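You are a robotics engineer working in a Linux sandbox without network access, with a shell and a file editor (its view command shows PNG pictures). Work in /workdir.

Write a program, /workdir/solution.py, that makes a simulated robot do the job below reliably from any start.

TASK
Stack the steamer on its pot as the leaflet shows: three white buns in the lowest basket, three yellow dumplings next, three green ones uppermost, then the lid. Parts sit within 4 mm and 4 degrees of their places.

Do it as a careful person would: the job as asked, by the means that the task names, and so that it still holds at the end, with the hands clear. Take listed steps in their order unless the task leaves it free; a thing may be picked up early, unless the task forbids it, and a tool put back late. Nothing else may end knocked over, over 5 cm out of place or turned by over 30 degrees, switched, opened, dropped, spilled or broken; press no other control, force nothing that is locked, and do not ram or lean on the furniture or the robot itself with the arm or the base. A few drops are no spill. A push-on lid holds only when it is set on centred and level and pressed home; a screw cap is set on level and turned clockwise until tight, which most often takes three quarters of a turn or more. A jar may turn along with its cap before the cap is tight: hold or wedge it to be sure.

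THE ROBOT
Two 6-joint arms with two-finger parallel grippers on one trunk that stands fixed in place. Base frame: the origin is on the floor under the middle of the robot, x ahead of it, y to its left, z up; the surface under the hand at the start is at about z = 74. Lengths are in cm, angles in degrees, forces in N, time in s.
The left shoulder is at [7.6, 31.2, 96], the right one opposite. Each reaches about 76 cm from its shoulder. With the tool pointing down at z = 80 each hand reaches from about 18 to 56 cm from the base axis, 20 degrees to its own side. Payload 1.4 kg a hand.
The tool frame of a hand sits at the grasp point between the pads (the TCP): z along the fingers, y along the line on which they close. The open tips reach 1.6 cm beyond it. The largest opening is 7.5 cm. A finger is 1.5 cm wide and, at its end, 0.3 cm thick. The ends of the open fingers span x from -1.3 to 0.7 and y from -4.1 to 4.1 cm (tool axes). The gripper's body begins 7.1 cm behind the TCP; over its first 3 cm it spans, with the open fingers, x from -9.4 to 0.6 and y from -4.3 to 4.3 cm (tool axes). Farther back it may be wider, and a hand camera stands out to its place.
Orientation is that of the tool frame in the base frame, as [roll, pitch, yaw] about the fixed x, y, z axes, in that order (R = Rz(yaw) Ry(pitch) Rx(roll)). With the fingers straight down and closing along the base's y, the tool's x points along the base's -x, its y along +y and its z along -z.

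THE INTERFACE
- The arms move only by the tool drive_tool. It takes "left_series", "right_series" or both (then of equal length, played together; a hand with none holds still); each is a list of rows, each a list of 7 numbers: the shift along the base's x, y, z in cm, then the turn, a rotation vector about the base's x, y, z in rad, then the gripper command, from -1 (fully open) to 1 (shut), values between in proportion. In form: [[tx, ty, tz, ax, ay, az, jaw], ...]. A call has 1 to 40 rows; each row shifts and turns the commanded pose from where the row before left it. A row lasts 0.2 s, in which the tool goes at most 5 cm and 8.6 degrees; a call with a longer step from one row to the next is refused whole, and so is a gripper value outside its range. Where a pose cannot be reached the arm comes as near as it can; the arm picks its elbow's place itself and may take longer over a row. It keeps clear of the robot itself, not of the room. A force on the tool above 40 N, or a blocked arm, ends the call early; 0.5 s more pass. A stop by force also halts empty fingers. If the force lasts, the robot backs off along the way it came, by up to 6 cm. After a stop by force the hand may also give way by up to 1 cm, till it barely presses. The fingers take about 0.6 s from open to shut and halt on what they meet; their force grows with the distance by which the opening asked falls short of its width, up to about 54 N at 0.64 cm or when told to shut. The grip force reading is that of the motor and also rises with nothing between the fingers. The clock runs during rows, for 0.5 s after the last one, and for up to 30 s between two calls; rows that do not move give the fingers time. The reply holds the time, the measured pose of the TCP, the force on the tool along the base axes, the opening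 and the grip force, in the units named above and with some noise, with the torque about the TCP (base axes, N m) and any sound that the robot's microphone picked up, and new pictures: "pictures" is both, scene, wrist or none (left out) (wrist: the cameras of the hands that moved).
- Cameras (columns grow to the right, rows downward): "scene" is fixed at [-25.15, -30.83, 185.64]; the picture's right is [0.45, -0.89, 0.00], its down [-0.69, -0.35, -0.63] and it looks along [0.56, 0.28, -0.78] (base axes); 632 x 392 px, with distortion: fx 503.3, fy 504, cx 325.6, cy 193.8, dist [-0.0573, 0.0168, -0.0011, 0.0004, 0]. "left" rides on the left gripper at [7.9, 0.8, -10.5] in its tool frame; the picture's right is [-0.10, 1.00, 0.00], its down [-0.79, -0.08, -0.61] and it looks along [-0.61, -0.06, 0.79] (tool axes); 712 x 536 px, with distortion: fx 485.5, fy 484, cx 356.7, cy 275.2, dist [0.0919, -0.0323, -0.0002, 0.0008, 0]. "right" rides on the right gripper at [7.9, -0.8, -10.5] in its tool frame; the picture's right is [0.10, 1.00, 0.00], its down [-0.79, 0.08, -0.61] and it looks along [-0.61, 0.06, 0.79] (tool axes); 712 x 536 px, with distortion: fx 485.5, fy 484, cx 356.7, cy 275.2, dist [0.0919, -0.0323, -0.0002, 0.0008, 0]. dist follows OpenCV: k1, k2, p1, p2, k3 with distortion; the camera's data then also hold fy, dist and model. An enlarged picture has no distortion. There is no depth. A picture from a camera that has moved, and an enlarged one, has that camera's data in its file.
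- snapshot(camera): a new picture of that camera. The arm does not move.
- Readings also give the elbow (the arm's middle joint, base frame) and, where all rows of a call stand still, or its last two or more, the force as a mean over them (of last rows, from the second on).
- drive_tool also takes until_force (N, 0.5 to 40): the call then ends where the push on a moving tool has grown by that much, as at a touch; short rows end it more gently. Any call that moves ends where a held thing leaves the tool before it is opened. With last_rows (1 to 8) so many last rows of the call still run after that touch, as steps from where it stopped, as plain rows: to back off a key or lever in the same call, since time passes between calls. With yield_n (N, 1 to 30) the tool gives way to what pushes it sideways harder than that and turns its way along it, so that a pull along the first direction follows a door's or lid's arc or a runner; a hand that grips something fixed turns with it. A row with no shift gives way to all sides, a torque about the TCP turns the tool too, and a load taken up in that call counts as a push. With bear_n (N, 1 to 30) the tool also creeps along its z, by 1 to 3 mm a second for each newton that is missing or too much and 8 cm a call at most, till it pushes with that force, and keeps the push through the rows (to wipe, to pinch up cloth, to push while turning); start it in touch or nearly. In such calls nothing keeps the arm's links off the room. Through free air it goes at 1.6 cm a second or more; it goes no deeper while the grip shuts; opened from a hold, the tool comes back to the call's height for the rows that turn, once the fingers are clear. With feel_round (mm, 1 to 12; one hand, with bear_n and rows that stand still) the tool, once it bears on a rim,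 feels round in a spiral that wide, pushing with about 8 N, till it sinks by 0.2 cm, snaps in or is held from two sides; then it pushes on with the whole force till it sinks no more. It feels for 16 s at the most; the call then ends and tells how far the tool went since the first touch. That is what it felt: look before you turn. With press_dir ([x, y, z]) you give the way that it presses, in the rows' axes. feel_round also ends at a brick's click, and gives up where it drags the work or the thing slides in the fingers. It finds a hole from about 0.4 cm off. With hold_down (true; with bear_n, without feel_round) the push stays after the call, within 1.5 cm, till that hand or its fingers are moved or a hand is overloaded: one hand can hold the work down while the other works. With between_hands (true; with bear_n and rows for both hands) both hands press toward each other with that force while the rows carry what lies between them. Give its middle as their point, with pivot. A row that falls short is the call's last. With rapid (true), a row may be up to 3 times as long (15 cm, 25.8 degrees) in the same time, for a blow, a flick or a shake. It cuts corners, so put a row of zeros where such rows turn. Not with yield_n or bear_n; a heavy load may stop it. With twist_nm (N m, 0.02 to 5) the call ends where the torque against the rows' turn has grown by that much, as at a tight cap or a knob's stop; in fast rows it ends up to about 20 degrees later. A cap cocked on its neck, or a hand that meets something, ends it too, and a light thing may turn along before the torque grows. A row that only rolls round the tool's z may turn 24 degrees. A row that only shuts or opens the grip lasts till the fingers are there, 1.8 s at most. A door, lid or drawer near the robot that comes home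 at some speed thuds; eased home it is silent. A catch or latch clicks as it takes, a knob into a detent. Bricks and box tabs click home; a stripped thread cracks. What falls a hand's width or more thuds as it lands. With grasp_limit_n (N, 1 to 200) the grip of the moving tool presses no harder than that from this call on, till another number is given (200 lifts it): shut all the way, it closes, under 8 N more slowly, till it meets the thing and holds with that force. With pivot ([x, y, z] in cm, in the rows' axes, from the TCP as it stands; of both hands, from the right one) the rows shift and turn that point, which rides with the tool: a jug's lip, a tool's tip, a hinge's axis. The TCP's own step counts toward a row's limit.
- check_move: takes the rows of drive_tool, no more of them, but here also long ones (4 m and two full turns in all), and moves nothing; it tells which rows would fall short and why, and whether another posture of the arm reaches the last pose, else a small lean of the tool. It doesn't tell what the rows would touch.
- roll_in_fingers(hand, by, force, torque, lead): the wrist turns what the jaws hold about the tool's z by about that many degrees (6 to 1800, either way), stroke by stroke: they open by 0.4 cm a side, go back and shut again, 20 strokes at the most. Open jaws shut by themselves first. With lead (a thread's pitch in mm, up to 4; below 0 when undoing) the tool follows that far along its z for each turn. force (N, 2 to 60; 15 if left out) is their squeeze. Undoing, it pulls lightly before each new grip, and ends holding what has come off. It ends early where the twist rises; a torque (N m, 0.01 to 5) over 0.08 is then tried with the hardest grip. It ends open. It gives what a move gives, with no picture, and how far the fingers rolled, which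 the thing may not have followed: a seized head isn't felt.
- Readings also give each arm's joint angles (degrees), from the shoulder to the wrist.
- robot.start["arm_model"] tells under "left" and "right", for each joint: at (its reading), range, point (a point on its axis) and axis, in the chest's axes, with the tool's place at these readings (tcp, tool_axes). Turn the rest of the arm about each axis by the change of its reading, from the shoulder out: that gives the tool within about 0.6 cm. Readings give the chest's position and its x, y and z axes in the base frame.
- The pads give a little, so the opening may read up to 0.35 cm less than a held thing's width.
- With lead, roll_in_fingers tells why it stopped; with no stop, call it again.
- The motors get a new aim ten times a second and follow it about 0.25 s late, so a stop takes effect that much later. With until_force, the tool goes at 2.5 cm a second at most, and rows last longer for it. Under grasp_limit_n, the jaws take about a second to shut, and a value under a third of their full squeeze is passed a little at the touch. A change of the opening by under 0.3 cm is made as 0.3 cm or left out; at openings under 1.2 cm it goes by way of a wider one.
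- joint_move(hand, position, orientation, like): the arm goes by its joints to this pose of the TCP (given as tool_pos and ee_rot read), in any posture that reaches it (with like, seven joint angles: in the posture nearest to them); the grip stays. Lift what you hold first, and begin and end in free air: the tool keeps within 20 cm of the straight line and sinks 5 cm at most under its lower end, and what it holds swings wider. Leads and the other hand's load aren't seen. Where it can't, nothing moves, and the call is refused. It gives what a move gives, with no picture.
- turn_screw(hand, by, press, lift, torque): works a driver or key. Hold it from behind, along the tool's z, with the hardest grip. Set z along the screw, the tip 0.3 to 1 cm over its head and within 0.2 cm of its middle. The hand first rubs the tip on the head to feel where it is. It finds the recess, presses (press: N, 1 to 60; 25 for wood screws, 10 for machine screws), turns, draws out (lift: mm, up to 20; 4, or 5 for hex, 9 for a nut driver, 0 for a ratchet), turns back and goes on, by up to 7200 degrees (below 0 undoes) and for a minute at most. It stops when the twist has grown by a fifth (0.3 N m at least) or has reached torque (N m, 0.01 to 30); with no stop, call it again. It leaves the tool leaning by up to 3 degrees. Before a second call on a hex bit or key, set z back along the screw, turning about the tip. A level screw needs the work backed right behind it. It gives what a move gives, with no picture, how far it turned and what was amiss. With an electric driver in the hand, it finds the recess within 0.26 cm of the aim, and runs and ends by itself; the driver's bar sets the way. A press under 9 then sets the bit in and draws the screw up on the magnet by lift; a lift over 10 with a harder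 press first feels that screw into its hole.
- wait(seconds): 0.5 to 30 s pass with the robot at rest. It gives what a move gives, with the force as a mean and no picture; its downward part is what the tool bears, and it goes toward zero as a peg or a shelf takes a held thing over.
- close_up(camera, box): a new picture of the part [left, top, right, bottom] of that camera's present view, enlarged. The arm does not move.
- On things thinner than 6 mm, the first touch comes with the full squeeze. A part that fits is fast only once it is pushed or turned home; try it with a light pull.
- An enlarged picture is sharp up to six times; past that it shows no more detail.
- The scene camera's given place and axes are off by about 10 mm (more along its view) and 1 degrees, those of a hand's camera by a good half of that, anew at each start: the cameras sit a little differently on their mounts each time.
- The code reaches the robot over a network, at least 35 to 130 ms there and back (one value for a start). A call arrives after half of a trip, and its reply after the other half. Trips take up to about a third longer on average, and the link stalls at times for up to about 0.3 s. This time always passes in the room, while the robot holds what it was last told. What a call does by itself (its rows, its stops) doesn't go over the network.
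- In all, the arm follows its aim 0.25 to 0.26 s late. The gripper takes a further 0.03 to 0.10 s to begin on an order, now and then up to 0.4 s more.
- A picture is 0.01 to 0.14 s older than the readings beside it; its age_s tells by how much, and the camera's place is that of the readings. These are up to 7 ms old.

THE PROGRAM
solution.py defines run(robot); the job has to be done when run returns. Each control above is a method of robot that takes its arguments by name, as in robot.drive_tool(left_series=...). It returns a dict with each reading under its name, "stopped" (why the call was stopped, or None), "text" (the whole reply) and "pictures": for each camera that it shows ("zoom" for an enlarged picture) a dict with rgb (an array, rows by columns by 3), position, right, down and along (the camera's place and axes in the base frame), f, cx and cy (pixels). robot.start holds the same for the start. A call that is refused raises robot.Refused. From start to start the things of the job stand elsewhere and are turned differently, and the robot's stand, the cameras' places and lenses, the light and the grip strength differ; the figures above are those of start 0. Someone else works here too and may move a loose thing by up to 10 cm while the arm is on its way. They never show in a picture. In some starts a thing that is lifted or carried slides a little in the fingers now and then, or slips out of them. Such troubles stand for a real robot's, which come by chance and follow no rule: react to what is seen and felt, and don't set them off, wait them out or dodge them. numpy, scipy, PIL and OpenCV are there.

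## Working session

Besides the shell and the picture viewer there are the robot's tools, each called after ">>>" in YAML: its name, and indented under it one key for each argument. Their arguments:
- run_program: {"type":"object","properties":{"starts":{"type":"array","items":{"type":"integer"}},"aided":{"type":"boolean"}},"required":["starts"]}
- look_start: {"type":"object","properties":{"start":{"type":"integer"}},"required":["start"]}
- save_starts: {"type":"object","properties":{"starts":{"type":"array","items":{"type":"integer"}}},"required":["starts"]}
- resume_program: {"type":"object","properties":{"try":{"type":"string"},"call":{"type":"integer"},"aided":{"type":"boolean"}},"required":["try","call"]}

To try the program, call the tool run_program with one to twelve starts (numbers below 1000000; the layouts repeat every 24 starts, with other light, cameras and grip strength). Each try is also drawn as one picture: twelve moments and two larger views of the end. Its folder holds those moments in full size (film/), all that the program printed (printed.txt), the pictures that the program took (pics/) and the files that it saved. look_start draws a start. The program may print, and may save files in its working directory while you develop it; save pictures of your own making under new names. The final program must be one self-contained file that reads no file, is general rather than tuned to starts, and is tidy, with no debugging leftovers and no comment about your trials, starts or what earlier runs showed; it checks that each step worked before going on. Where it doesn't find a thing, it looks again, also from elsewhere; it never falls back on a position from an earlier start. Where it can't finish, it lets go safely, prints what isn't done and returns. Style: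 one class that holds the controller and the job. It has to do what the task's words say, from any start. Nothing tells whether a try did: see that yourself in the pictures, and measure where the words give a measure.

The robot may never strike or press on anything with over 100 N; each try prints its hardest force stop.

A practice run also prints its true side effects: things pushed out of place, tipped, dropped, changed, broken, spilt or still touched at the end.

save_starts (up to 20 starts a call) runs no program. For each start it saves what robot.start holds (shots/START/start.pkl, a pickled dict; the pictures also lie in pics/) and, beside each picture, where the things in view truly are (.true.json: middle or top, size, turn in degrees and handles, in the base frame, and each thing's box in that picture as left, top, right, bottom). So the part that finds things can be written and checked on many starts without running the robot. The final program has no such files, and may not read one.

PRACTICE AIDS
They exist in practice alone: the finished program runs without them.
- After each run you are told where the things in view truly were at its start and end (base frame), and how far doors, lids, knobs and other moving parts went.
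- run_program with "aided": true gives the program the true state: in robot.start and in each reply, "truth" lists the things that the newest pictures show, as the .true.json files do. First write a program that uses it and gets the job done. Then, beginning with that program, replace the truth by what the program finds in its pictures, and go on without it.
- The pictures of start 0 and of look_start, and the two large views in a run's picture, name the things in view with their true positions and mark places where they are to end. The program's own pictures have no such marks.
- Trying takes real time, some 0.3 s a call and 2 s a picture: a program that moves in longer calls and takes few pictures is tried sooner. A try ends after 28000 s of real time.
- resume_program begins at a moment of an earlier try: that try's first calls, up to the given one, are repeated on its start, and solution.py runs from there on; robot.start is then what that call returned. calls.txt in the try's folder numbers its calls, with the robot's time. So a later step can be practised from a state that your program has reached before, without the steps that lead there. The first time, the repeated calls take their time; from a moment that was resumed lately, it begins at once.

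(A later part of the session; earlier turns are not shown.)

```bash
cd /workdir; cat src/d_plan.py; cat src/z_dev.py; ls; ls dev
```

```text
    # ------------------------------------------------------------ planning
    def solve(self, hand, poses):
        """The joint readings at which the tool truly has these poses, and the room to the limits."""
        aim = poses
        for _ in range(4):
            joints, room = inverse(hand, aim)
            aim = poses @ inv(self.tool(hand, joints=joints)) @ forward(hand, joints)
        return joints, room

    def reach(self, hand, pose):
        joints, room = self.solve(hand, pose)
        if room < -0.25:
            raise Setback(f"the {hand} hand does not reach {pose[:3, 3].round(1)}")
        return joints

    def over(self, hand, pose, height):
        """Tool poses a height above others, tipped up as far as the arm's stretch needs."""
        lacking = 0.8 - self.solve(hand, above(hand, pose, height))[1] if height else 0
        return above(hand, pose, height, np.clip(5 * lacking, 0, 3 * height))

    def arm_balls(self, hand, joints):
        """Balls that cover an arm with its fingers and its load."""
        centres, radii = self.bulk(hand, joints)
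        points = [(x, y, z) for x, z in ((0, 0), (-1, -3), (-1, -6), (-4, -5)) for y in (-3, 0, 3)]
        load = self.arms[hand].load
        if load:
            points = np.vstack([points, apply(self.own_pose(load), surface(load.kind)[::2])])
        return np.vstack([centres, apply(self.tool(hand, joints=joints), points)]), np.r_[radii, [1.8] * len(points)]

    def clearance(self, hand, joints, opening, skip=None, load=None, other=()):
        """For each row of joints, the least gap between the arm and the room.

        skip is a thing to leave out, load one that rides in the hand, other rows of the other arm's joints.
        """
        points = np.vstack([finger(side, opening) for side in (-1, 1)])
        if load:
            points = np.vstack([points, apply(self.own_pose(load), surface(load.kind))])
        centres, radii = self.bulk(hand, joints)
        radii = np.r_[np.zeros(len(points)), radii + 0.2]
        points = np.concatenate([apply(self.tool(hand, joints=joints), points), centres], 1)
        height = points[..., 2]
        gaps = np.minimum(height - TABLE, np.maximum(points[..., 0] - TRUNK_FRONT, height - TRUNK_TOP))
        if self.board is not None:
            gaps = np.minimum(gaps, np.maximum(self.beyond_board(points), height - BOARD_TOP))
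        if self.leaflet is not None:
            local = apply(inv(self.leaflet), points)
            before = local[..., 1] + LEAFLET_LEAN * local[..., 2]
            gaps = np.minimum(gaps, np.max([before, height - LEAFLET_TOP, abs(local[..., 0]) - 32], 0))
        for thing in self.things:
            if thing is not skip and not thing.hand:
                near = abs(points - self.place(thing)).max(-1) < SHAPES[thing.kind].radius + 9
                gaps[near] = np.minimum(gaps[near], distance(thing.kind, apply(inv(self.pose(thing)), points[near])))
        balls = [(centres, sizes + ARM_MARGIN) for centres, sizes in (self.arm_balls(OTHER[hand], j) for j in other)]
        if self.base.thing:
            wire = np.c_[np.vstack([HANDLE, -HANDLE]), np.full(2 * len(HANDLE), HANDLE_HEIGHT)]
            balls.append((apply(frame(self.place(self.base.thing), self.handles * UP), wire), np.full(len(wire), 0.8)))
        for centres, sizes in balls:
            near = np.all((points > centres.min(0) - 12) & (points < centres.max(0) + 12), -1)
            gaps[near] = np.minimum(gaps[near], (cdist(points[near], centres) - sizes).min(1))
        return (gaps - radii).min(1)

    def rate(self, hand, poses, opening, lift, skip=None):
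        """How good tool poses are to come down to from lift above: by their gaps and by the arm's room."""
        gap, room = np.full((2, len(poses)), np.inf)
        some = np.flatnonzero(inverse(hand, poses)[1] > -4)
        for share in (0, 0.3, 1):
            for rows in np.array_split(some, len(some) // 400 + 1) if len(some) else ():
                joints, spare = self.solve(hand, self.over(hand, poses[rows], share * lift))
                room[rows] = np.minimum(room[rows], spare)
                if (spare > 0).any():
                    rows, joints = rows[spare > 0], joints[spare > 0]
                    gap[rows] = np.minimum(gap[rows], self.clearance(hand, joints, opening, skip))
            some = some[(room[some] > 0) & (gap[some] > -0.1)]
        merit = np.full(len(poses), -np.inf)
        merit[some] = np.interp(gap[some], (-0.1, 0.5, 2), (-0.6, 0.7, 1.4)) + 0.25 * np.minimum(room[some], 1.2)
        return merit

    def rate_slot(self, hand, slot, poses, skip=None):
        """Rate tool poses at a slot, each at its best height for letting go: (merits, heights)."""
        drops = np.array(DROPS if slot.kind in LAYERS else [0])
        opening = HOLDS[slot.kind].loose
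        merits = np.array([self.rate(hand, frame(drop * UP) @ poses, opening, slot.lift, skip) - 0.9 * drop
                           for drop in drops])
        return merits.max(0), drops[merits.argmax(0)]

    def plan_round(self, hand, thing, slot):
        """The best hold of a dumpling or the lid. It keeps its tilt and roll, but may be turned on the way.

        A roll lifts one finger over the rim of the basket.
        """
        headings, loose = np.arange(0, 360, 6.0), HOLDS[thing.kind].loose
        tilt, roll = grid(np.arange(18, 62, 3.0), np.arange(-24, 25, 8.0) if thing.kind in LAYERS else [0])
        grips = body_grip(thing.kind, headings, tilt[:, None], roll[:, None])
        put = self.rate_slot(hand, slot, (self.slot_pose(slot) @ grips).reshape(-1, 4, 4), thing)[0]
        put = put.reshape(len(tilt), -1) - (0.03 if thing.kind == "shumai" else 0.008) * abs(roll[:, None])
        some = np.argsort(-put.max(1))[:30]
        grips, put, tilt = grips[some], put[some], tilt[some]
        plans = []
        for opening, bonus in ((loose + 1.8, 0.1), (loose + 0.9, 0), (loose + 0.2, -0.3)):
            pick = self.rate(hand, (self.pose(thing) @ grips).reshape(-1, 4, 4), opening, self.lift_for(thing), thing)
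            pick = pick.reshape(put.shape) + bonus
            merit = np.minimum(pick.max(1), put.max(1)) + 0.3 * (pick.max(1) + put.max(1)) - 0.004 * tilt
            i = merit.argmax()
            plans.append(Record(hand=hand, merit=merit[i], opening=opening, grip=grips[i, pick[i].argmax()],
                                tipping=np.eye(4), end=self.slot_pose(slot) @ grips[i, put[i].argmax()]))
        return max(plans, key=lambda plan: plan.merit)

    def plan_basket(self, hand, thing, slot):
        """The best hold of a basket's wall, from which its slats can be turned along the pot's handles.

        A hand on its own side of the basket leaves the slats in view of the other. A far basket is
        pinched with the hand leaning toward the robot, which tips it up into the hold.
        """
        heading, tilt, side = grid(np.arange(0, 360, 6.0), np.arange(12, 62, 4.0), (-1, 1))
        grips = wall_grip(heading, tilt, side)
        slats = self.handles + wrap(self.slat_bearing(thing) - self.handles, 180) - bearing(self.pose(thing)[:3, 0])
        farther = frame(REACH_MARGIN * unit(self.slot_pose(slot)[:3, 3] - shoulder(hand)))
        ends = farther @ self.slot_pose(slot) @ spin(2, -slats) @ grips
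        fits = self.rate_slot(hand, slot, ends, thing)[0].reshape(60, -1)
        rows = np.arange(60)
        choices = np.array([fits[(rows + k) % 60] - 0.1 * abs(wrap(k, 30)) - (k % 30 > 0) - (k > 0) for k in rows])
        put, turns = choices.max(0).ravel(), 6.0 * choices.argmax(0).ravel()
        plans = []
        for lean in (0, 8, 16, 24, 32, 40):
            pivot = frame(grips[:, :3, 3])
            tipping = pivot @ frame(turn=-lean * side[:, None] * level(heading)) @ inv(pivot)
            pick = np.full(len(put), -np.inf)
            some = np.isfinite(put)
            pick[some] = self.rate(hand, self.pose(thing) @ (tipping @ grips)[some], 4.0, self.lift_for(thing))
            merit = np.minimum(pick, put) + 0.3 * (pick + put) - 0.03 * lean - 0.006 * tilt
            merit -= 0.5 * (side != SIDE[hand])
            i = merit.argmax()
            plans.append(Record(hand=hand, merit=merit[i], opening=4.0, grip=tipping[i] @ grips[i], tipping=tipping[i],
                                end=self.slot_pose(slot) @ spin(2, turns[i] - slats) @ grips[i]))
            if merit[i] > 1.8:
                break
        return max(plans, key=lambda plan: plan.merit)

    def plan(self, thing, slot):
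        """The best plan of both hands; the nearer one is preferred."""
        planner = self.plan_basket if thing.kind == "basket" else self.plan_round
        plans = [planner(hand, thing, slot) for hand in HANDS]
        return max(plans, key=lambda plan: plan.merit - 0.02 * norm(self.place(thing) - shoulder(plan.hand)))

    def plan_setting(self, thing, slot):
        """The best pose, relative to its slot, in which to let go of a held thing. A dumpling may be tipped."""
        turns = np.arange(0, 360, 3.0)
        cost = 0.002 * abs(wrap(self.handles + turns - bearing(self.pose(thing)[:3, 0])))
        if thing.kind == "basket":
            cost = 0.03 * abs(wrap(turns, 180)) + 2 * (abs(wrap(turns, 180)) > 1)
            turns = turns - thing.slats
        tips = [np.eye(4), *frame(0.15 * UP, 6 * level(np.arange(0, 360, 60)))] if thing.kind in LAYERS else [np.eye(4)]
        best = (-np.inf, None)
        for i, tip in enumerate(tips):
            settings = spin(2, turns) @ tip
            poses = self.slot_pose(slot) @ settings @ inv(self.own_pose(thing))
            merits, drops = self.rate_slot(thing.hand, slot, poses)
            merits -= cost + 0.4 * (i > 0)
            k = merits.argmax()
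            best = max(best, (merits[k], frame(drops[k] * UP) @ settings[k]), key=lambda choice: choice[0])
            if best[0] > 0.6:
                break
        print("   setting merit %.2f" % best[0], best[1] is not None and step(np.eye(4), best[1]).round(2), "held", step(np.eye(4), self.own_pose(thing)).round(2))  # DEV
        if best[1] is None:
            raise Setback(f"the {thing.kind} cannot be set down as it is held")
        return best[1]

    def route(self, hand, goal):
        """Joint waypoints to a goal: straight if that is clear, else over the lowest clear arc."""
        start = self.posture[hand].joints

        def gaps(rows):
            return self.clearance(hand, rows, self.posture[hand].opening, load=self.arms[hand].load,
                                  other=[self.posture[OTHER[hand]].joints])

        def raised(joints, height, back):
            pose = forward(hand, joints)
            place = pose[:3, 3] - back * level(joints[0]) + max(height - pose[2, 3], 0) * UP
            poses = frame(place, -np.outer(np.arange(0, 42, 3), level(joints[0] + 90))) @ frame(-pose[:3, 3]) @ pose
            options, room = inverse(hand, poses)
            return options[np.argmax(room > 0.2)] if (room > 0.2).any() else joints

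        ends, at_ends = forward(hand, np.array([start, goal]))[:, :3, 3], gaps(np.array([start, goal]))
        if at_ends[1] < 0:
            raise Setback(f"no room for the {hand} hand at {ends[1].round(1)}")
        arcs = sorted(((rise, *backs) for rise in (-9, 0, 2, 4, 7, 11, 16, 22) for backs in
                       ((0, 0), (0, 7), (7, 0), (7, 7), (14, 14))), key=lambda arc: arc[0] + 0.4 * sum(arc[1:]))
        fair, lead_in = [], LEAD_IN if start[0] > goal[0] else -LEAD_IN
        for rise, first, last in arcs:
            height = ends[:, 2].max() + rise if rise >= 0 else 0
            path = np.array([start, raised(start, height, first), raised(goal, height, last) + lead_in, goal])
            rows = np.vstack([np.linspace(a, b, int(abs(b - a).max() / 1.2) + 2) for a, b in zip(path, path[1:])])
            away = norm(forward(hand, rows)[:, None, :3, 3] - ends, axis=2)
            wanted, found = np.minimum((at_ends - 0.25 + 0.2 * away).min(1), 2.2), gaps(rows)
            spare = (found - wanted).min()
            if spare >= 0 and self.is_allowed(hand, rows):
                print("   route", hand[0], rise, first, last, "ends", at_ends.round(1), "least %.1f" % found.min())  # DEV
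                return path[1:]
            if spare < 0 and (found > np.minimum(wanted, 1.2) - 0.2).all():
                fair.append((spare, path, rows))
        for _, path, rows in sorted(fair, key=lambda choice: -choice[0])[:3]:
            if self.is_allowed(hand, rows):
                print("   route fair", hand[0], round(_, 2), "ends", at_ends.round(1), "least %.1f" % gaps(rows).min())  # DEV
                return path[1:]
        raise Setback(f"no clear way for the {hand} hand")

    def is_allowed(self, hand, joints):
        """Whether the robot itself would let the tool follow these rows of joints."""
        joints = joints[np.linspace(0, len(joints) - 1, 30).astype(int)]
        poses = forward(hand, np.vstack([self.arms[hand].aim, joints[1:]]))
        text = self.robot.check_move(**self.series(hand, step(poses[:-1], poses[1:])))["text"]
        if "short by" in text: print("CHECK", text[:300])  # DEV
        return "short by" not in text

    def viewpoint(self, hand, target, steepness, busy=(), unlike=()):
        """Joints from which a hand's camera has a good view of a place, clear of the other arm's poses."""
        heading, slant, span, roll = grid(bearing(target - shoulder(hand)) + np.arange(-72, 73, 12.0),
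                                          steepness + np.arange(-35, 15, 7.0), (25, 29, 33, 38, 44),
                                          np.arange(-120, 121, 30.0))
        sights = tool_pose(target, heading, 90 - slant) @ frame(-np.outer(span, UP), np.outer(roll, UP))
        lens, poses = sights[:, :3, 3], sights @ spin(1, VIEW_LEAD) @ frame(-self.mount(hand)[:3, 3])
        joints, room = self.solve(hand, poses)
        merit = (-abs(slant - steepness) / 8 - abs(span - 28) / 8 - abs(joints[:, 4:]).sum(1) / 200
                 - abs(joints - self.posture[hand].joints).max(1) / 200)
        for used in unlike:
            merit -= 3 * (norm(lens - used, axis=1) < 12)
        some = np.flatnonzero((room > 0.8) & (poses[:, 2, 3] > TABLE + 12) & (slant > 10))
        some = some[np.argsort(-merit[some])[:600]]
        if len(some):
            other = [self.posture[OTHER[hand]].joints, *busy]
            gaps = self.clearance(hand, joints[some], FULL_OPENING, other=other)
            merit = np.where(gaps > 1, merit[some] + 3 * np.minimum(gaps - 3, 0), -np.inf)
            for row in busy or other:
                centres, radii = self.arm_balls(OTHER[hand], row)
                for spot in target + 6 * level(np.arange(0, 360, 45.0)):
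                    along = np.maximum(unit(lens[some] - spot) @ (centres - spot).T, 0)
                    hit = (norm(centres - spot, axis=1) ** 2 - along ** 2 < radii ** 2).any(1)
                    merit -= 0.4 * hit / max(len(busy), 1)
            k = some[merit.argmax()]; print("   viewpoint", hand[0], "merit %.1f" % merit.max(), "heading %.0f" % heading[k], "slant", slant[k], "span", span[k], "roll", roll[k])  # DEV
            if np.isfinite(merit.max()):
                return joints[some[merit.argmax()]]
        raise Setback(f"the {hand} camera has no view of {target.round(1)}")



# ======================================================================== DEV
import pickle, time, traceback
np.set_printoptions(precision=2, suppress=True, linewidth=190)
KIND = {'steamer pot': 'pot', 'steamer basket': 'basket', 'steamer lid': 'lid', 'pork bun': 'bun', 'shumai dumpling': 'shumai', 'cabbage dumpling': 'green'}
LOG = open('dev.log', 'w')
def log(*a):
    print(*a, file=LOG, flush=True)
_print = print
def print(*a, **k):
    _print(*a, **{'file': LOG, 'flush': True, **k})
def overlay(v):
    im = v.rgb[..., ::-1].copy()
    cs, _ = cv2.findContours(v.clear, cv2.RETR_LIST, cv2.CHAIN_APPROX_SIMPLE); cv2.drawContours(im, cs, -1, (255, 128, 0), 1)
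    for th, sup, odd, n, px, f in getattr(v, 'log', []):
        for u, k in zip(px, f): cv2.circle(im, tuple((u * 16).astype(int).tolist()), 14, (0, 0, 255) if k else (255, 0, 255), -1, cv2.LINE_AA, 4)
        cv2.putText(im, '%s %.2f %.0f' % (th.kind[:2], sup, odd), tuple((px.mean(0) - (35, 0)).astype(int).tolist()), 0, .5, (255, 0, 0) if sup > .55 and odd < 40 else (0, 255, 255), 2)
    return im
EV = []
def pack(S, x):
    if isinstance(x, list): return [pack(S, y) for y in x]
    if isinstance(x, dict): return {k: pack(S, y) for k, y in x.items()}
    if isinstance(x, Record):
        if hasattr(x, 'soft'): return ('view', x.n)
        if hasattr(x, 'part'): return ('thing', x.id)
        if hasattr(x, 'below'): return ('slot', [i for i, o in enumerate(S.slots) if o is x][0])
        return ('record', dict(x.__dict__))
    return x
def op(name):
    def method(self, *a):
        self.depth += 1; packed = [pack(self, x) for x in a] if self.depth == 1 else None
        try: return getattr(Show, name)(self, *a)
        finally:
            self.depth -= 1
            if not self.depth: EV.append(('op', self.robot.n, name, packed, None if name == 'assume' else {t.id: (t.kind, self.place(t), t.hand) for t in self.things}))
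    return method
class Spy:
    def __init__(s, robot):
        s.r = robot; s.start = robot.start; s.Refused = robot.Refused; s.n = 0; s.truth = None; s.clock = 0; s.last = robot.start
    def __getattr__(s, name):
        def call(**k):
            r = getattr(s.r, name)(**k); s.n += 1
            if name == 'snapshot': s.truth = r.get('truth')
            if r.get('truth'): EV.append(('truth', s.n, name, [(KIND.get(t['name'], t['name']), *t['centre'], t.get('yaw', 0), t.get('tilt', 0)) for t in r['truth']]))
            if 'left_grip_force' in r: EV.append(('feel', s.n, r['clock'], {h: (r[h + '_gripper_width'], r[h + '_grip_force'], *r[h + '_wrist_force']) for h in HANDS}))
            if r.get('stopped') or 'heard' in r.get('text', '').lower() or 'sound' in r.get('text', '').lower(): print('EVENT', s.n, r.get('stopped'), [l for l in r['text'].split('\n') if 'sound' in l.lower() or 'heard' in l.lower()])
            if 'clock' in r: s.clock = r['clock']; s.last = r
            return r
        return call
class Show(Steamer):
    shots = 0; moves = []; depth = 0; ids = 0
    def add(self, *a):
        t = super().add(*a); self.ids += 1; t.id = self.ids; return t
    pot = property(lambda self: self.base.thing)
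    def develop(self, hand, picture):
        v = super().develop(hand, picture); v.rgb = np.asarray(picture['rgb']); v.truth = self.robot.truth; v.n = self.robot.n
        EV.append(('view', v.n, hand, {k: x for k, x in picture.items() if k != 'rgb'})); return v
    def true_of(self, v, th):
        c = [t for t in v.truth or [] if KIND.get(t['name']) == th.kind]
        mid = apply(self.pose(th), [(0, 0, SHAPES[th.kind].height / 2)])[0]
        if not c: return None, mid
        t = min(c, key=lambda t: norm(np.array(t['centre']) - mid - getattr(self, 'gauge', 0)))
        return (t if norm(np.array(t['centre']) - mid) < 6 else None), mid
    def study(self, v):
        v.log = []
        super().study(v)
        if self.pot is not None:
            im = overlay(v); cv2.imwrite('v%03d.jpg' % v.n, im, [cv2.IMWRITE_JPEG_QUALITY, 85])
            s = []
            t, mid = self.true_of(v, self.pot)
            if t: self.gauge = np.array(t['centre']) - mid
            for th, sup, odd, n, px, f in v.log:
                x = '%s%s %.2f/%.0f' % (th.kind[:2], '*' if th.hand else '', sup, odd) + ('' if any(th is o for o in v.seen) else ' MISS')
                t, mid = self.true_of(v, th)
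                if t and (th.hand or norm(mid[:2] - self.place(self.pot)[:2]) < 8 or norm(mid - self.tool(v.hand)[:3, 3]) < 10):
                    x += ' e%s tl%.0f/%s' % ((mid + getattr(self, 'gauge', 0) - t['centre']).round(2), np.degrees(np.arccos(min(1, self.pose(th)[2, 2]))), t['tilt'])
                    s.append(x)
                elif 'MISS' in x or not v.truth and th.hand: s.append(x)
            for b, ang, share, cnt in getattr(v, 'slats', []):
                t, mid = self.true_of(v, b)
                rd = bearing(self.pose(b)[:3, :3] @ level(ang))
                s.append('sl%s %.1f sh%.2f n%d est %.1f' % ('*' if b.hand else '', wrap(rd - (t['yaw'] if t else self.handles), 180), share, cnt, wrap(self.slat_bearing(b) - (t['yaw'] if t else self.handles), 180)))
            v.slats = []
            print('   look', v.n, v.hand[0], 't%.0f' % self.robot.clock, len(v.seen), '|', ' | '.join(s))
        return v
    def drive(self, hand, path, pace):
        q0 = self.posture[hand].joints; a0 = self.arms[hand].aim
        super().drive(hand, path, pace)
        self.moves.append(dict(hand=hand, q0=q0, a0=a0, path=np.array(path), q=self.posture[hand].joints, aim=self.arms[hand].aim, n=self.robot.n, load=self.arms[hand].load and self.arms[hand].load.kind, held=self.arms[hand].load and self.own_pose(self.arms[hand].load)))
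    def settle(self, hand, goal, tolerance, point=(0, 0, 0), **k):
        def err(): return step(self.tool(hand, joints=self.sunk(hand, goal, point) if k.get('hovering') else None) @ frame(point), goal @ frame(point))
        n = self.robot.n; e0 = err()
        ok = super().settle(hand, goal, tolerance, point, **k)
        print('   settle' + 'H' * k.get('hovering', 0), self.robot.n, ok, self.robot.n - n, e0, '->', err())
        return ok
    def take_pot(self, views):
        super().take_pot(views); print('handles %.1f' % self.handles)
class Dev(Show):
    def is_right(self, slot):
        return super().is_right(slot) or NO_MENDING
NO_MENDING = False
for name in ('assume', 'study', 'take_stock', 'take_pot', 'find_board', 'discover', 'take_up', 'hand_over', 'loosen', 'lose', 'seat'): setattr(Dev, name, op(name))
def run(robot):
    S = Dev(Spy(robot)); t0 = time.process_time()
    try:
        EXPERIMENT(S) if 'EXPERIMENT' in globals() else S.run()
    except Exception:
        print(traceback.format_exc()); _print(traceback.format_exc()[-600:])
    pickle.dump(S.moves, open('moves.pkl', 'wb'))
    start = {k: x for k, x in robot.start.items() if k != 'pictures'}; start['pictures'] = {c: {k: x for k, x in p.items() if k != 'rgb'} for c, p in robot.start['pictures'].items()}
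    pickle.dump((start, EV), open('events.pkl', 'wb'))
    print('END', S.robot.n, S.robot.clock)
    _print('calls', S.robot.n, 'clock', S.robot.clock, 'cpu %.0f' % (time.process_time() - t0))
dev
mk.sh
pics
runs
shots
solution.py
src
src_v1
src_v2
src_v3
src_v4
start0
ana.py
base.py
bask.py
brief.py
cal.py
cal2.py
cal3.py
cal4.py
cal5.py
common.py
e1.py
e2.py
e3.py
e4.py
e5.py
e6.py
e7.py
ed.py
feel.py
g0.py
g1.py
g2.py
g3.py
g4.py
gr.py
gr2.py
gr3.py
gr4.py
gr5.py
gr6.py
gr7.py
grip.py
kin.py
m0.png
m1.png
m2.png
m3.png
mont.py
off.py
pin.py
q.py
q1.py
q2.py
r1.py
r2.py
r3.py
r4.py
r5.py
r6.py
r7.py
r8.py
r9.py
rel.py
rep.py
replay.py
slips.py
split.py
st.py
t.png
t1.py
t10.py
t11.py
t12.py
t13.py
t14.py
t15.py
t16.py
t17.py
t2.png
t2.py
t3.py
t4.py
t5.py
t6.py
t7.py
t8.py
t9.py
tile.py
wid.py
x1.py
x2.py
```

```bash
cd /workdir; ls runs | tail -15; d=$(ls -d runs/031*31* | head -3); echo $d; cat dev/brief.py; cat dev/g3.py; cat dev/wid.py
```

```text
030_start14
030_start2
030_start22
031_start26
031_start29
031_start30
031_start31
031_start32
031_start33
031_start34
031_start35
031_start36
031_start37
031_start38
031_start46
runs/031_start31
import sys,re
run=sys.argv[1]; lo=int(sys.argv[2]) if len(sys.argv)>2 else 0; hi=int(sys.argv[3]) if len(sys.argv)>3 else 10**9
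mode=sys.argv[4] if len(sys.argv)>4 else 'b'
n=0
for l in open(f'/workdir/runs/{run}/dev.log'):
    m=re.match(r'\s+(look|settleH?) (\d+)',l)
    if m: n=int(m.group(2))
    if not lo<=n<=hi: continue
    l=re.sub(r' +',' ',l.rstrip()).replace('[ ','[').replace(' ]',']')
    if mode=='b':
        if re.match(r' (look|route|viewpoint|setting)|discover',l): continue
        if l.startswith(' settle') and 'True' in l: continue
        print(n,l[:170])
    elif mode=='m':
        if re.match(r' (route|viewpoint)|discover',l): continue
        if l.startswith(' look'):
            p=l.split(' | '); l=' | '.join([p[0]]+[x for x in p[1:] if '*' in x and not x.startswith('sl') or 'MISS' in x])
        print(l[:220])
    else: print(l[:330])

def EXPERIMENT(S):
    R = S.robot; out = []
    group = int(R.start['left_tool_pos'][0] * 100 + R.start['right_tool_pos'][1] * 100) % 4
    S.lay_out(); S.survey()
    S.has_lost_load = lambda hand: False
    for i, thing in enumerate(sorted(S.of_kind('shumai'), key=lambda t: -S.place(t)[1])):
        strategy = 'abcd'[(group + i) % 4]
        limit, opening = dict(a=(4, 6.0), b=(1, 4.15), c=(3, 6.0), d=(2, 4.15))[strategy]
        best = None
        for hand in HANDS:
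            grips = body_grip('shumai', np.arange(0, 360, 6.0), 36, -10)
            m = S.rate(hand, S.pose(thing) @ grips, 6, LIFT, thing)
            if best is None or m.max() > best[0]: best = m.max(), hand, grips[m.argmax()]
        _, hand, grip = best
        def true():
            c = [t for t in R.last['truth'] if 'shumai' in t['name']]
            return min(c, key=lambda t: norm(np.array(t['centre'][:2]) - S.place(thing)[:2]))
        shift = np.zeros(3)
        goal = lambda h: S.over(hand, frame(shift) @ S.pose(thing) @ grip, h)
        def note(tag):
            t = true(); r = R.last
            c.append((tag, r[hand + '_gripper_width'], r[hand + '_grip_force'], S.tool(hand)[2, 3] - t['centre'][2], t['tilt'], r['clock'], R.n))
        S.open(hand, 6); S.travel(hand, S.reach(hand, goal(LIFT))); S.look(hand); S.settle(hand, goal(LIFT), ROUGH, tries=3)
        S.slide(hand, goal(0.9)); S.look(hand); first = np.array(true()['centre'])
        for k in range(14):
            c = []; out.append((strategy, i, c))
            try:
                shift = (np.array(true()['centre']) - first) * (1, 1, 0)
                if norm(shift) > 1.5 or true()['tilt'] > 20: break
                S.settle(hand, goal(0), (0.25, 0.25, 0.25, 4, 4, 4), tries=3)
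                if opening < 6: S.open(hand, opening)
                S.arms[hand].jaw = 1.0
                S.play(hand, np.zeros((1, 6)), grasp_limit_n=limit); note('close')
                S.play(hand, np.zeros((1, 6))); note('close')
                down = S.posture[hand].joints
                S.slide(hand, S.over(hand, S.tool(hand), LIFT)); note('up')
                S.drive(hand, [down], 0.8); note('down')
                S.open(hand, 6)
            except Setback as s:
                note('setback'); S.open(hand, 6)
            if min(x[1] for x in c if x[0] == 'close') < 2.75: break
        S.open(hand, 6); S.arms[hand].retreat = LIFT; S.withdraw(hand)
        pickle.dump(out, open('grips.pkl', 'wb'))
from ana import *
import re
# width/force history of every dumpling hold
for d in sorted(sum((glob.glob(f'/workdir/runs/{b}_*') for b in sys.argv[1].split(',')),[])):
    run=d.split('/')[-1]
    try: start,EV=load(run)
    except Exception: continue
    F={e[1]:e for e in EV if e[0]=='feel'}
    ups=[e for e in EV if e[0]=='op' and e[2]=='take_up']; ends=[e[1] for e in EV if e[0]=='op' and e[2] in('hand_over','lose')]
    for e in ups:
        tid=e[3][0][1]; kind,_,hand=e[4][tid]
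        if kind not in sys.argv[2].split(','): continue
        end=min([n for n in ends if n>e[1]],default=max(F))
        w=np.array([F[n][3][hand][:2] for n in range(e[1],end+1) if n in F])
        jumps=[(i+1,w[i,0],w[i,1],w[i+1,0],w[i+1,1]) for i in range(len(w)-1) if abs(w[i+1,0]-w[i,0])>0.12]
        print(run[:3],run[9:],kind,e[1],'w%.2f f%.1f min%.1f mean%.1f'%(w[0,0],w[0,1],w[:,1].min(),w[:,1].mean()),*['| %d: %.2f/%.1f>%.2f/%.1f'%j for j in jumps])
```

```bash
cd /workdir/dev; python brief.py 031_start31 0 10000 b | tail -70 | cut -c1-170
```

```text
252 plan shumai [59.4 31. 75.2] left 1.87 6.0 tilt 51.0 incline 0.0 lean 0.0 heads 72.0 -2.0
266 closed shumai 3.0 [0.06 -0.03 -0.05 0.08 0.83 0.01]
280  gap 0.93 drop 0.00
281  release 282 [0.67 0.84 0.99] 4.99
281 plan shumai [49.8 11.8 75.2] left 1.61 6.0 tilt 48.0 incline 0.0 lean 0.0 heads -0.0 22.0
294 closed shumai 3.05 [-0.03 -0.06 0.02 0.61 1.07 -0.]
308  gap 0.60 drop 0.00
312  settle 312 False 3 [-0.28 0.17 0.02 0.33 0.58 0.12] -> [-0.13 -0. -0.01 -0.5 0.62 -0.31]
312  release 313 [0.36 0.5 0.67] 4.54
312 plan shumai [36.9 7.2 75.2] left 1.28 6.0 tilt 33.0 incline -4.0 lean 0.0 heads -132.0 -2.0
327 closed shumai 3.02 [0.05 -0.06 0.05 0.4 0.76 -0.02]
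341  gap 0.41 drop 0.00
344  release 345 [0.26 0.36 0.47] 4.1
356 reviewed shumai [0.21 0.01 0.04 0.] [2, 2, 2]
356 reviewed shumai [0.26 0.02 0.05 0.] [2, 2, 2]
356 reviewed shumai [0.22 0.01 0.08 0.] [2, 2, 2]
356 plan basket [48.9 -14.2 74.] right 1.83 4.0 tilt 56.0 incline 0.0 lean 0.0 heads 42.0 -6.0
372 closed basket 0.55 [-0.12 -0. -0.25 1.67 2.07 1.6]
392 seated? [-0.07 -0.13 0.07 -0.25 0.22 -89.01] -0.2
392  release 393 [3.15 3.12 3.11] 2.35
403 reviewed basket [0.22 0.09 0.36 0.12] [2]
403 plan green [53.7 24.9 75.2] left 1.48 6.3 tilt 54.0 incline 0.0 lean 0.0 heads 24.0 -14.0
416 closed green 3.55 [-0.11 -0.15 -0.09 0.43 1.61 0.34]
430  gap 0.59 drop 0.00
432  release 433 [0.18 0.3 0.42] 4.54
432 plan green [48.1 19. 75.2] left 0.3 5.4 tilt 54.0 incline 6.0 lean 0.0 heads 66.0 28.0
432 plan green [44.1 5.9 75.2] left 0.29 5.4 tilt 54.0 incline 6.0 lean 0.0 heads -12.0 28.0
448 closed green 3.43 [-0.05 -0.05 0.05 0.31 0.96 0.29]
460  gap 0.53 drop 0.55
461  release 462 [0.19 0.33 0.45] 4.54
461 plan green [44.1 5.9 75.2] left -0.12 5.4 tilt 33.0 incline -9.0 lean 0.0 heads -36.0 -20.0
475 closed green 3.5 [-0.17 0.05 0.06 0.63 1.42 -0.1]
490  gap 0.28 drop 0.47
495  settle 495 False 3 [-0.47 0.22 0.13 1.1 2.47 0.25] -> [-0.15 0.08 0.16 0.69 1.51 0.19]
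495  release 496 [0.27 0.32 0.38] 4.49
506 reviewed green [0.27 0.02 0.16 0.] [2, 2, 2]
506 reviewed green [0.28 0.02 0.21 0.] [2, 2, 2]
506 reviewed green [0.15 0. 0.06 0.] [2, 2, 2]
506 plan lid [29.6 -6.1 74.] left 2.55 5.0 tilt 51.0 incline 0.0 lean 0.0 heads -138.0 -38.0
521 closed lid 2.3 [-0.08 -0.03 -0.14 0.01 1.15 -0.06]
543 seated? [0.58 -0.26 0.64 -0.9 -0.7 54.] 0
553 seated? [0.24 -0.18 0.3 -0.33 -0.15 56.91] 0
561 seated? [0.19 0.05 -0.02 0.28 0.08 61.93] 0
561  release 562 [5.23 5.26 5.28] 3.98
572 reviewed lid [0.29 0.02 0.29 0.] [2]
572 plan lid [63.3 4.9 94.3] left 2.55 5.0 tilt 51.0 incline 0.0 lean 0.0 heads -35.0 -38.0
587 closed lid 2.3 [-0.21 0.1 -0.12 -0.21 -0.49 0.02]
607 seated? [0.29 -0.08 0.25 0.14 0.31 62.99] 0
616  settleH 616 False 6 [-0.34 0.11 0. 0.03 -0.04 -0.01] -> [0.04 -0.02 0. -0.43 -1.13 -0.02]
621 seated? [0.53 -0.18 0.68 0.17 0.09 62.96] 0
628 seated? [0.13 -0.05 0.15 -0.11 0.04 63.04] 0
628  release 629 [5.37 5.4 5.43] 4.01
637 reviewed lid [0.27 0.02 0.17 0.] [2]
637 plan lid [63.2 4.8 94.2] left 2.55 5.0 tilt 51.0 incline 0.0 lean 0.0 heads -41.0 -38.0
658  settle 658 False 6 [0.07 -0.05 -1.04 0.03 0.22 0.08] -> [0.14 -0.14 0.33 -1.07 -2.5 -0.04]
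658 closed lid 2.3 [0.23 -0.37 -0.14 -1.06 -2.46 -0.24]
676 seated? [0.71 -0.19 0.71 -1.13 -0.61 78.13] 0
689 seated? [0.45 -0.17 0.54 -0.22 0.09 78.04] 0
702 seated? [0.64 -0.25 0.74 -0.51 -0.19 78.08] 0
711 seated? [0.13 -0.09 0.24 0.05 0.09 77.98] 0
711  release 712 [4.82 4.85 4.89] 4.01
720 reviewed lid [0.31 0.05 0.35 0.] [2]
720 plan lid [63.3 4.8 94.3] left 2.55 5.0 tilt 51.0 incline 0.0 lean 0.0 heads -37.0 -38.0
738  settle 738 False 6 [0.14 -0.03 -2.07 0.33 1.26 0.18] -> [-0.12 -0.01 -0.33 -0.69 -1.18 0.03]
738 closed lid 2.28 [-0.12 -0.06 -0.15 -0.74 -1.36 0.01]
756 seated? [0.06 -0.08 0.06 -0.14 0.23 90.02] 0
756  release 757 [5.26 5.29 5.33] 3.96
765 reviewed lid [0.25 0.02 0.28 0.] [2]
765 Not in place: green
765 END 769 1409.4
```

```bash
cd /workdir/dev; python brief.py 031_start31 356 660 f | grep -v -E "route|viewpoint" | cut -c1-260 | awk 'NR<22 || NR>62' | head -90; python ana.py 031
```

```text
 look 356 r t678 5 | ba 0.99/2 e[0.05 0.01 -0.] tl0/0 | sh 0.88/1 e[-0.13 0.04 -0.02] tl0/0 | sh 0.80/3 e[-0.12 -0.08 -0.01] tl0/0 | sh 0.81/2 e[0.04 0.05 -0.01] tl0/0
reviewed shumai [0.21 0.01 0.04 0.] [2, 2, 2]
reviewed shumai [0.26 0.02 0.05 0.] [2, 2, 2]
reviewed shumai [0.22 0.01 0.08 0.] [2, 2, 2]
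plan basket [48.9 -14.2 74.] right 1.83 4.0 tilt 56.0 incline 0.0 lean 0.0 heads 42.0 -6.0
 look 364 r t695 2 | ba 0.88/1 e[0.06 0.02 -0.] tl0/0 | ba 0.89/1 e[0.58 -0.32 -0.04] tl0/0
 settle 364 True 0 [-0.04 0.14 0.17 -0.15 -0.11 0.49] -> [-0.04 0.14 0.17 -0.15 -0.11 0.49]
 look 367 r t698 1 | ba 0.80/2 e[0.58 -0.32 -0.04] tl0/0
 settleH 368 True 1 [0.75 0.28 -0. 0.15 -0.61 0.44] -> [0.14 -0.04 -0. 0.27 1.51 0.37]
 settle 372 True 4 [-0.01 -0.06 -0.44 0.22 2.03 0.37] -> [0.07 -0.05 -0.09 1.79 1.54 1.46]
closed basket 0.55 [-0.12 -0. -0.25 1.67 2.07 1.6]
 setting merit 1.61 [0. 0. 0. -0. -0. -94.21] held [4.44 7.77 2.39 44.5 -116.54 -20.44]
 look 380 r t726 0 |
 look 382 l t727 4 | ba 0.91/1 e[0.07 0.02 0.] tl0/0 | sh 0.61/5 e[-0.14 0.06 -0.02] tl0/0 | sh 0.71/12 e[-0.2 0.02 -0.02] tl0/0 | ba* 0.95/1 e[0.05 0.02 0.08] tl4/4 | sl* 1.4 sh0.87 n8897 est 1.6
 setting merit 1.70 [0. 0. 0. 0. 0. -89.03] held [4.15 7.65 2.86 43.96 -117.21 -21.71]
 settle 383 True 1 [-0.38 0.21 -0.76 0.77 0.4 4.79] -> [0.16 0. -0.26 1.17 -0.83 1.93]
 look 386 l t733 2 | ba 0.80/2 e[0.07 0.02 0.] tl0/0 | ba* 0.96/1 e[0.04 -0.04 0.06] tl2/2 | sl* 1.9 sh0.91 n9176 est 2.1
 setting merit 1.70 [0. 0. 0. 0. 0. -88.88] held [4.16 7.69 2.9 43.89 -117.11 -21.79]
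 settleH 389 True 3 [-0.09 0.14 0. 0.39 -0.16 0.31] -> [-0.06 0.05 0. 0.14 -0.31 0.09]
 look 392 l t743 1 | ba* 0.95/0 e[0.02 -0.01 0.07] tl0/0 | sl* 2.1 sh0.91 n9421 est 2.2
seated? [-0.07 -0.13 0.07 -0.25 0.22 -89.01] -0.2
plan green [44.1 5.9 75.2] left -0.12 5.4 tilt 33.0 incline -9.0 lean 0.0 heads -36.0 -20.0
 look 470 l t914 1 | gr 1.00/1 e[-0.09 -0.49 -0.05] tl0/0
 settle 470 True 0 [-0.18 0.1 -0.27 -0.07 0.65 -0.09] -> [-0.18 0.1 -0.27 -0.07 0.65 -0.09]
 look 473 l t918 1 | gr 0.93/0 e[-0.09 -0.49 -0.05] tl0/0
 settleH 474 True 1 [0.57 -0.37 -0. -0.31 -0.26 -0.11] -> [0.12 -0.1 -0. 0.33 0.82 -0.08]
 settle 475 True 1 [-0.1 0.04 -0.61 0.75 1.53 -0.07] -> [-0.15 0.06 -0.06 0.73 1.49 -0.06]
closed green 3.5 [-0.17 0.05 0.06 0.63 1.42 -0.1]
 look 478 l t928 1 | gr* 0.74/1 e[-0.07 -0.47 -0.04] tl0/0
 setting merit 0.35 [0. 0. 0.4 0. 0. -30.] held [1.12 0.19 1.8 -25.55 -145.58 19.95]
 look 483 l t939 4 | ba 0.97/6 e[-0.01 0.02 0.] tl0/0 | gr 0.90/6 e[-0.04 0.12 -0.02] tl0/0 | gr 0.80/1 e[-0.06 0.04 -0.02] tl0/0 | gr* 0.73/1 e[-0.12 -0.08 0.02] tl8/9
 look 485 r t940 4 | ba 0.98/1 e[-0. 0. 0.] tl0/0 | gr 0.97/7 e[-0.11 -0. -0.02] tl0/0 | gr 0.96/0 e[-0.03 0.11 -0.02] tl0/0 | gr* 0.84/3 e[-0.03 -0.11 -0.03] tl9/9
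 setting merit 0.31 [0. 0. 0.4 0. 0. -30.] held [1.07 0.2 1.88 -25.79 -146.53 19.23]
 settle 485 True 0 [-0.02 -0.11 -0.23 -0.75 -0.84 0.52] -> [-0.02 -0.11 -0.23 -0.75 -0.84 0.52]
 settleH 490 True 4 [-0.16 -0.12 -0. 1.25 2.64 0.03] -> [0.02 -0.02 -0. 0.92 2.07 0.24]
 gap 0.28 drop 0.47
 settleH 490 True 0 [0.01 -0.01 -0. 0.95 2.13 0.24] -> [0.01 -0.01 -0. 0.95 2.13 0.24]
 settle 495 False 3 [-0.47 0.22 0.13 1.1 2.47 0.25] -> [-0.15 0.08 0.16 0.69 1.51 0.19]
 release 496 [0.27 0.32 0.38] 4.49
 look 502 l t973 4 | ba 0.95/5 e[-0.06 -0.02 0.] tl0/0 | gr 0.88/1 e[-0.17 -0.01 -0.03] tl0/0 | gr 0.93/1 e[-0.08 0.1 -0.02] tl0/0 | gr 0.82/1 e[-0.05 -0.14 -0.] tl0/0
 look 506 r t979 4 | ba 0.99/0 e[-0.06 -0.03 0.] tl0/0 | gr 0.72/2 e[-0.19 -0. -0.02] tl0/0 | gr 0.93/0 e[-0.06 -0.16 -0.] tl0/0 | gr 0.93/1 e[-0.09 0.08 -0.02] tl0/0
reviewed green [0.27 0.02 0.16 0.] [2, 2, 2]
reviewed green [0.28 0.02 0.21 0.] [2, 2, 2]
reviewed green [0.15 0. 0.06 0.] [2, 2, 2]
plan lid [29.6 -6.1 74.] left 2.55 5.0 tilt 51.0 incline 0.0 lean 0.0 heads -138.0 -38.0
 look 514 l t998 1 | li 1.00/7 e[0.34 -0.92 0.04] tl0/0
 settle 515 True 1 [-0.51 0.22 -0.38 0.71 0.42 -0.66] -> [-0.09 0.2 -0.3 -0.24 0.48 0.04]
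 look 518 l t1004 1 | li 0.98/1 e[0.34 -0.92 0.04] tl0/0
 settleH 519 True 1 [0.5 -0.52 0. -0.56 -0.73 -0.] -> [-0.05 -0.02 0. 0.74 0.73 -0.01]
 settle 521 True 2 [-0.28 0.21 -0.86 1.57 1.63 0.01] -> [-0.08 -0.06 -0.15 0.29 1.12 0.08]
closed lid 2.3 [-0.08 -0.03 -0.14 0.01 1.15 -0.06]
 setting merit 1.50 [0. 0. 0. 0. 0. 54.] held [4.07 -0.08 4.51 -138.73 -52.83 64.48]
 look 528 l t1031 1 | li* 0.97/1 e[-0.13 -0.23 0.09] tl3/3
 look 530 r t1033 2 | ba 0.95/1 e[-0.06 -0.03 0.] tl0/0 | li* 0.97/2 e[-0.07 -0.14 0.12] tl3/3
 setting merit 1.70 [0. 0. 0. 0. 0. 54.] held [4. -0.12 4.53 -138.4 -52.69 64.91]
 settle 530 True 0 [0.05 0. -0.11 -0.26 -0.12 0.27] -> [0.05 0. -0.11 -0.26 -0.12 0.27]
 look 533 r t1037 2 | ba 0.88/1 e[-0.06 -0.03 0.] tl0/0 | li* 0.95/0 e[-0.06 -0.09 0.06] tl2/2
 setting merit 1.70 [0. 0. 0. 0. 0. 54.] held [3.98 -0.12 4.54 -138.42 -52.5 64.5]
 settleH 538 True 5 [-0.31 0.05 0. 0.28 -0.02 -0.06] -> [-0.09 0.08 0. -0.18 -0.7 -0.01]
 look 543 r t1053 2 | ba 0.47/5 e[-0.14 -0.02 0.02] tl1/0 | ba 0.82/1 e[-0.14 -0.02 0.02] tl1/0 | li* 0.98/3 e[-0.07 -0.04 0.01] tl1/1
seated? [0.58 -0.26 0.64 -0.9 -0.7 54.] 0
 look 546 r t1056 2 | ba 0.71/2 e[-0.14 -0.02 0.03] tl1/0 | li* 0.96/2 e[-0.01 -0.15 0.03] tl1/1
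 setting merit 1.69 [0. 0. 0. 0. 0. 57.] held [4.08 -0.14 4.6 -138.76 -52.78 64.32]
 settleH 550 True 4 [-0.03 0.04 0. -0.19 -0.54 2.97] -> [0.05 0.06 0. -0.06 -0.68 0.07]
 look 553 r t1068 1 | li* 0.95/2 e[-0.08 -0.08 0.08] tl0/1
seated? [0.24 -0.18 0.3 -0.33 -0.15 56.91] 0
 look 556 r t1071 2 | ba 0.81/1 e[-0.18 -0.13 0.03] tl1/0 | li* 0.95/2 e[-0.05 -0.15 0.08] tl1/2
 setting merit 1.69 [0. 0. 0. 0. 0. 63.] held [4.09 -0.18 4.68 -139.32 -53.05 63.64]
 settleH 557 True 1 [-0.11 0.04 0. 0.06 -0.14 5.88] -> [-0.07 -0.07 0. -0.1 -0.48 0.9]
 look 561 r t1079 1 | li* 1.00/3 e[-0.12 -0.09 0.06] tl0/0
seated? [0.19 0.05 -0.02 0.28 0.08 61.93] 0
 release 562 [5.23 5.26 5.28] 3.98
 look 568 l t1093 1 | li 0.98/0 e[-0.1 -0.1 0.05] tl1/0
 look 572 r t1097 1 | li 0.98/4 e[-0.09 -0.1 0.09] tl0/0
reviewed lid [0.29 0.02 0.29 0.] [2]
plan lid [63.3 4.9 94.3] left 2.55 5.0 tilt 51.0 incline 0.0 lean 0.0 heads -35.0 -38.0
 look 577 l t1107 1 | li 0.90/6 e[-0.04 -0.11 0.04] tl0/0
 settle 578 True 1 [-0.08 0.37 1.26 -1.15 -0.92 0.52] -> [-0.11 -0.11 -0.53 -0.69 0.6 0.1]
 look 581 l t1113 1 | li 1.00/6 e[-0.06 -0.11 0.05] tl0/0
 settleH 586 True 5 [-0.42 -0.02 0. -0.17 0.32 -0.39] -> [0.1 0.08 0. -0.09 -0.81 0.28]
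 settle 587 True 1 [0.23 0.05 -1.46 0.41 0.5 0.3] -> [-0.13 0.13 -0.03 -0.09 -0.54 0.17]
closed lid 2.3 [-0.21 0.1 -0.12 -0.21 -0.49 0.02]
 setting merit 1.70 [0. 0. 0. 0. 0. 63.] held [4.27 0.01 4.24 -143.13 -46.56 67.53]
 look 593 l t1133 1 | li* 0.93/1 e[0.03 -0.05 0.14] tl5/4
 look 595 r t1135 3 | ba 0.88/3 e[-0.05 -0.15 0.01] tl1/0 | gr 0.77/0 e[-0.06 -0.29 0.] tl0/0 | li* 0.97/7 e[-0.06 -0.14 0.01] tl4/4
 setting merit 1.69 [0. 0. 0. 0. 0. 63.] held [4.28 0.03 4.28 -143.15 -46.67 67.7]
 settle 597 True 2 [-0.35 -0.09 -0.61 -0.04 0.9 0.29] -> [-0.14 0.06 0.1 -0.83 -0.1 0.2]
 look 600 r t1142 2 | ba 0.78/2 e[-0.03 -0.15 0.01] tl1/0 | li* 0.97/2 e[-0.02 -0.15 0.01] tl1/1
 setting merit 1.70 [0. 0. 0. 0. 0. 63.] held [4.3 -0.01 4.33 -142.83 -46.29 67.62]
 settleH 602 True 2 [-0.22 0.13 0. 0.43 -0.51 -0.12] -> [-0.02 -0. 0. -0.3 -0.82 -0.04]
26   B0.00 b(+0.02,-0.02)  b(+0.06,+0.07)  b(-0.17,-0.06)  B0.10 s(+0.02,-0.12)  s(-0.04,+0.07)  s(+0.03,+0.04)  B0.10 g(-0.08,-0.02)  g(-0.14,-0.03)  g(+0.03,-0.06) 
29   B0.00 b(+0.02,-0.12)  b(-0.14,-0.03)  b(-0.07,-0.06)  B0.14 s(-0.28,-0.12)  s(-0.14,+0.17)  s(+0.03,+0.14)  B0.10 g(-0.08,-0.02)  g(-0.04,+0.17)  g(+0.03,+0.04) 
30   B0.00 b(+0.02,-0.02)  b(+0.06,-0.13)  b(+0.03,-0.06)  B0.00 s(+0.02,-0.02)  s(-0.04,-0.03)  s(+0.03,+0.04)  B0.10 g(+0.02,-0.02)  g(+0.06,-0.03)  g(+0.03,-0.06) 
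31   B0.10 b(+0.02,-0.02)  b(+0.06,+0.17)  b(-0.07,+0.04)  B0.10 s(+0.02,-0.02)  s(-0.04,+0.17)  s(+0.03,+0.04)  B0.32 g(+0.62,-0.02)! g(+0.36,+0.17)! g(+0.43,-0.06)!
32   B0.10 b(+0.02,-0.02)  b(+0.06,-0.13)  b(-0.07,+0.04)  B0.10 s(-0.08,-0.12)  s(-0.04,-0.03)  s(-0.07,-0.16)  B0.22 g(-0.18,+0.18)  g(-0.04,-0.03)  g(-0.07,-0.16) 
33   B0.10 b(+0.12,+0.08)  b(-0.14,+0.07)  b(-0.07,+0.04)  B0.22 s(+0.12,-0.02)  s(+0.06,+0.17)  s(+0.13,+0.24)  B0.10 g(+0.02,-0.12)  g(+0.06,+0.07)  g(+0.03,+0.04) 
34   B0.00 b(+0.12,+0.08)  b(+0.06,-0.03)  b(-0.17,-0.16)  B0.00 s(+0.02,+0.08)  s(-0.04,+0.07)  s(+0.03,-0.06)  B0.00 g(-0.08,+0.08)  g(-0.14,-0.03)  g(-0.07,-0.16) 
35   B0.10 b(+0.02,+0.08)  b(-0.04,+0.17)  b(-0.07,+0.04)  B0.14 s(+0.12,-0.12)  s(+0.06,-0.03)  s(-0.07,-0.06)  B0.14 g(+0.02,-0.12)  g(-0.04,-0.03)  g(-0.07,-0.06) 
36   B0.10 b(-0.18,+0.08)  b(-0.04,+0.07)  b(+0.03,+0.24) T146 B0.10 s(-0.08,+0.08)  - - B0.10 - - -
37   B0.00 b(+0.12,-0.02)  b(-0.04,+0.17)  b(-0.07,+0.14)  B0.10 s(+0.02,-0.12)  s(+0.06,+0.07)  s(+0.03,+0.14)  B0.14 g(+0.02,+0.08)  g(-0.04,+0.17)  g(+0.03,+0.04) 
38   B0.22 b(+0.22,+0.08)  b(+0.16,-0.03)  b(+0.23,-0.16)  B0.10 s(+0.02,-0.02)  s(-0.04,+0.17)  s(+0.13,+0.04)  B0.10 g(+0.12,-0.02)  g(+0.16,+0.07)  g(+0.03,-0.16) 
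46   B0.10 b(+0.02,+0.08)  b(-0.04,-0.03)  b(+0.03,+0.04)  B0.10 s(+0.12,-0.02)  s(+0.06,-0.03)  s(+0.03,-0.06)  B0.00 g(+0.02,+0.08)  g(+0.06,+0.07)  g(+0.03,-0.16) 
```

```bash
cd /workdir/dev; cat ana.py | head -50; cat feel.py
```

```text
import sys,pickle,glob,numpy as np
from numpy.linalg import norm
np.set_printoptions(precision=2,suppress=True,linewidth=200)
IDEAL=np.array([(63.3,3.9)])+3.65*np.array([(np.cos(a),np.sin(a)) for a in np.radians([-45,75,195])])
def load(run): return pickle.load(open(f'/workdir/runs/{run}/events.pkl','rb'))
def final(run):
    start,EV=load(run); out=[]
    last={}
    for e in EV:
        if e[0]=='truth':
            for k in ('bun','shumai','green','basket','lid'):
                ts=[t for t in e[3] if t[0]==k and norm(np.array(t[1:3])-(63.3,3.9))<7]
                for t in ts:
                    if k in('basket','lid'): last[k,round((t[3]-82.1)/5)]=t
                    elif abs(t[3]-{'bun':82.1,'shumai':87,'green':92}[k])<.6: last[k,norm(IDEAL-t[1:3],axis=1).argmin()]=t
    s=''
    for L,k in enumerate(('bun','shumai','green')):
        b=last.get(('basket',L))
        if not b: continue
        o=np.array(b[1:3])-(63.3,3.9); s+=' B%.2f'%norm(o)
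        for i in range(3):
            t=last.get((k,i))
            if t:
                d=np.array(t[1:3])-IDEAL[i]; s+=' %s(%+.2f,%+.2f)%s%s'%(k[0],*d,'!' if max(norm(d),norm(d-o))>.35 else ' ','T%d'%t[5] if t[5]>3 else '')
            else: s+=' -'
    print(run[9:].ljust(3),s)
if __name__=='__main__':
    for d in sorted(glob.glob(f'/workdir/runs/{sys.argv[1]}_*')): final(d.split('/')[-1])
from ana import *
run,lo,hi=sys.argv[1],int(sys.argv[2]),int(sys.argv[3])
start,EV=load(run)
for e in EV:
    if e[0]=='feel' and lo<=e[1]<=hi: print(e[1],e[2],e[3]['left'],e[3]['right'])
```

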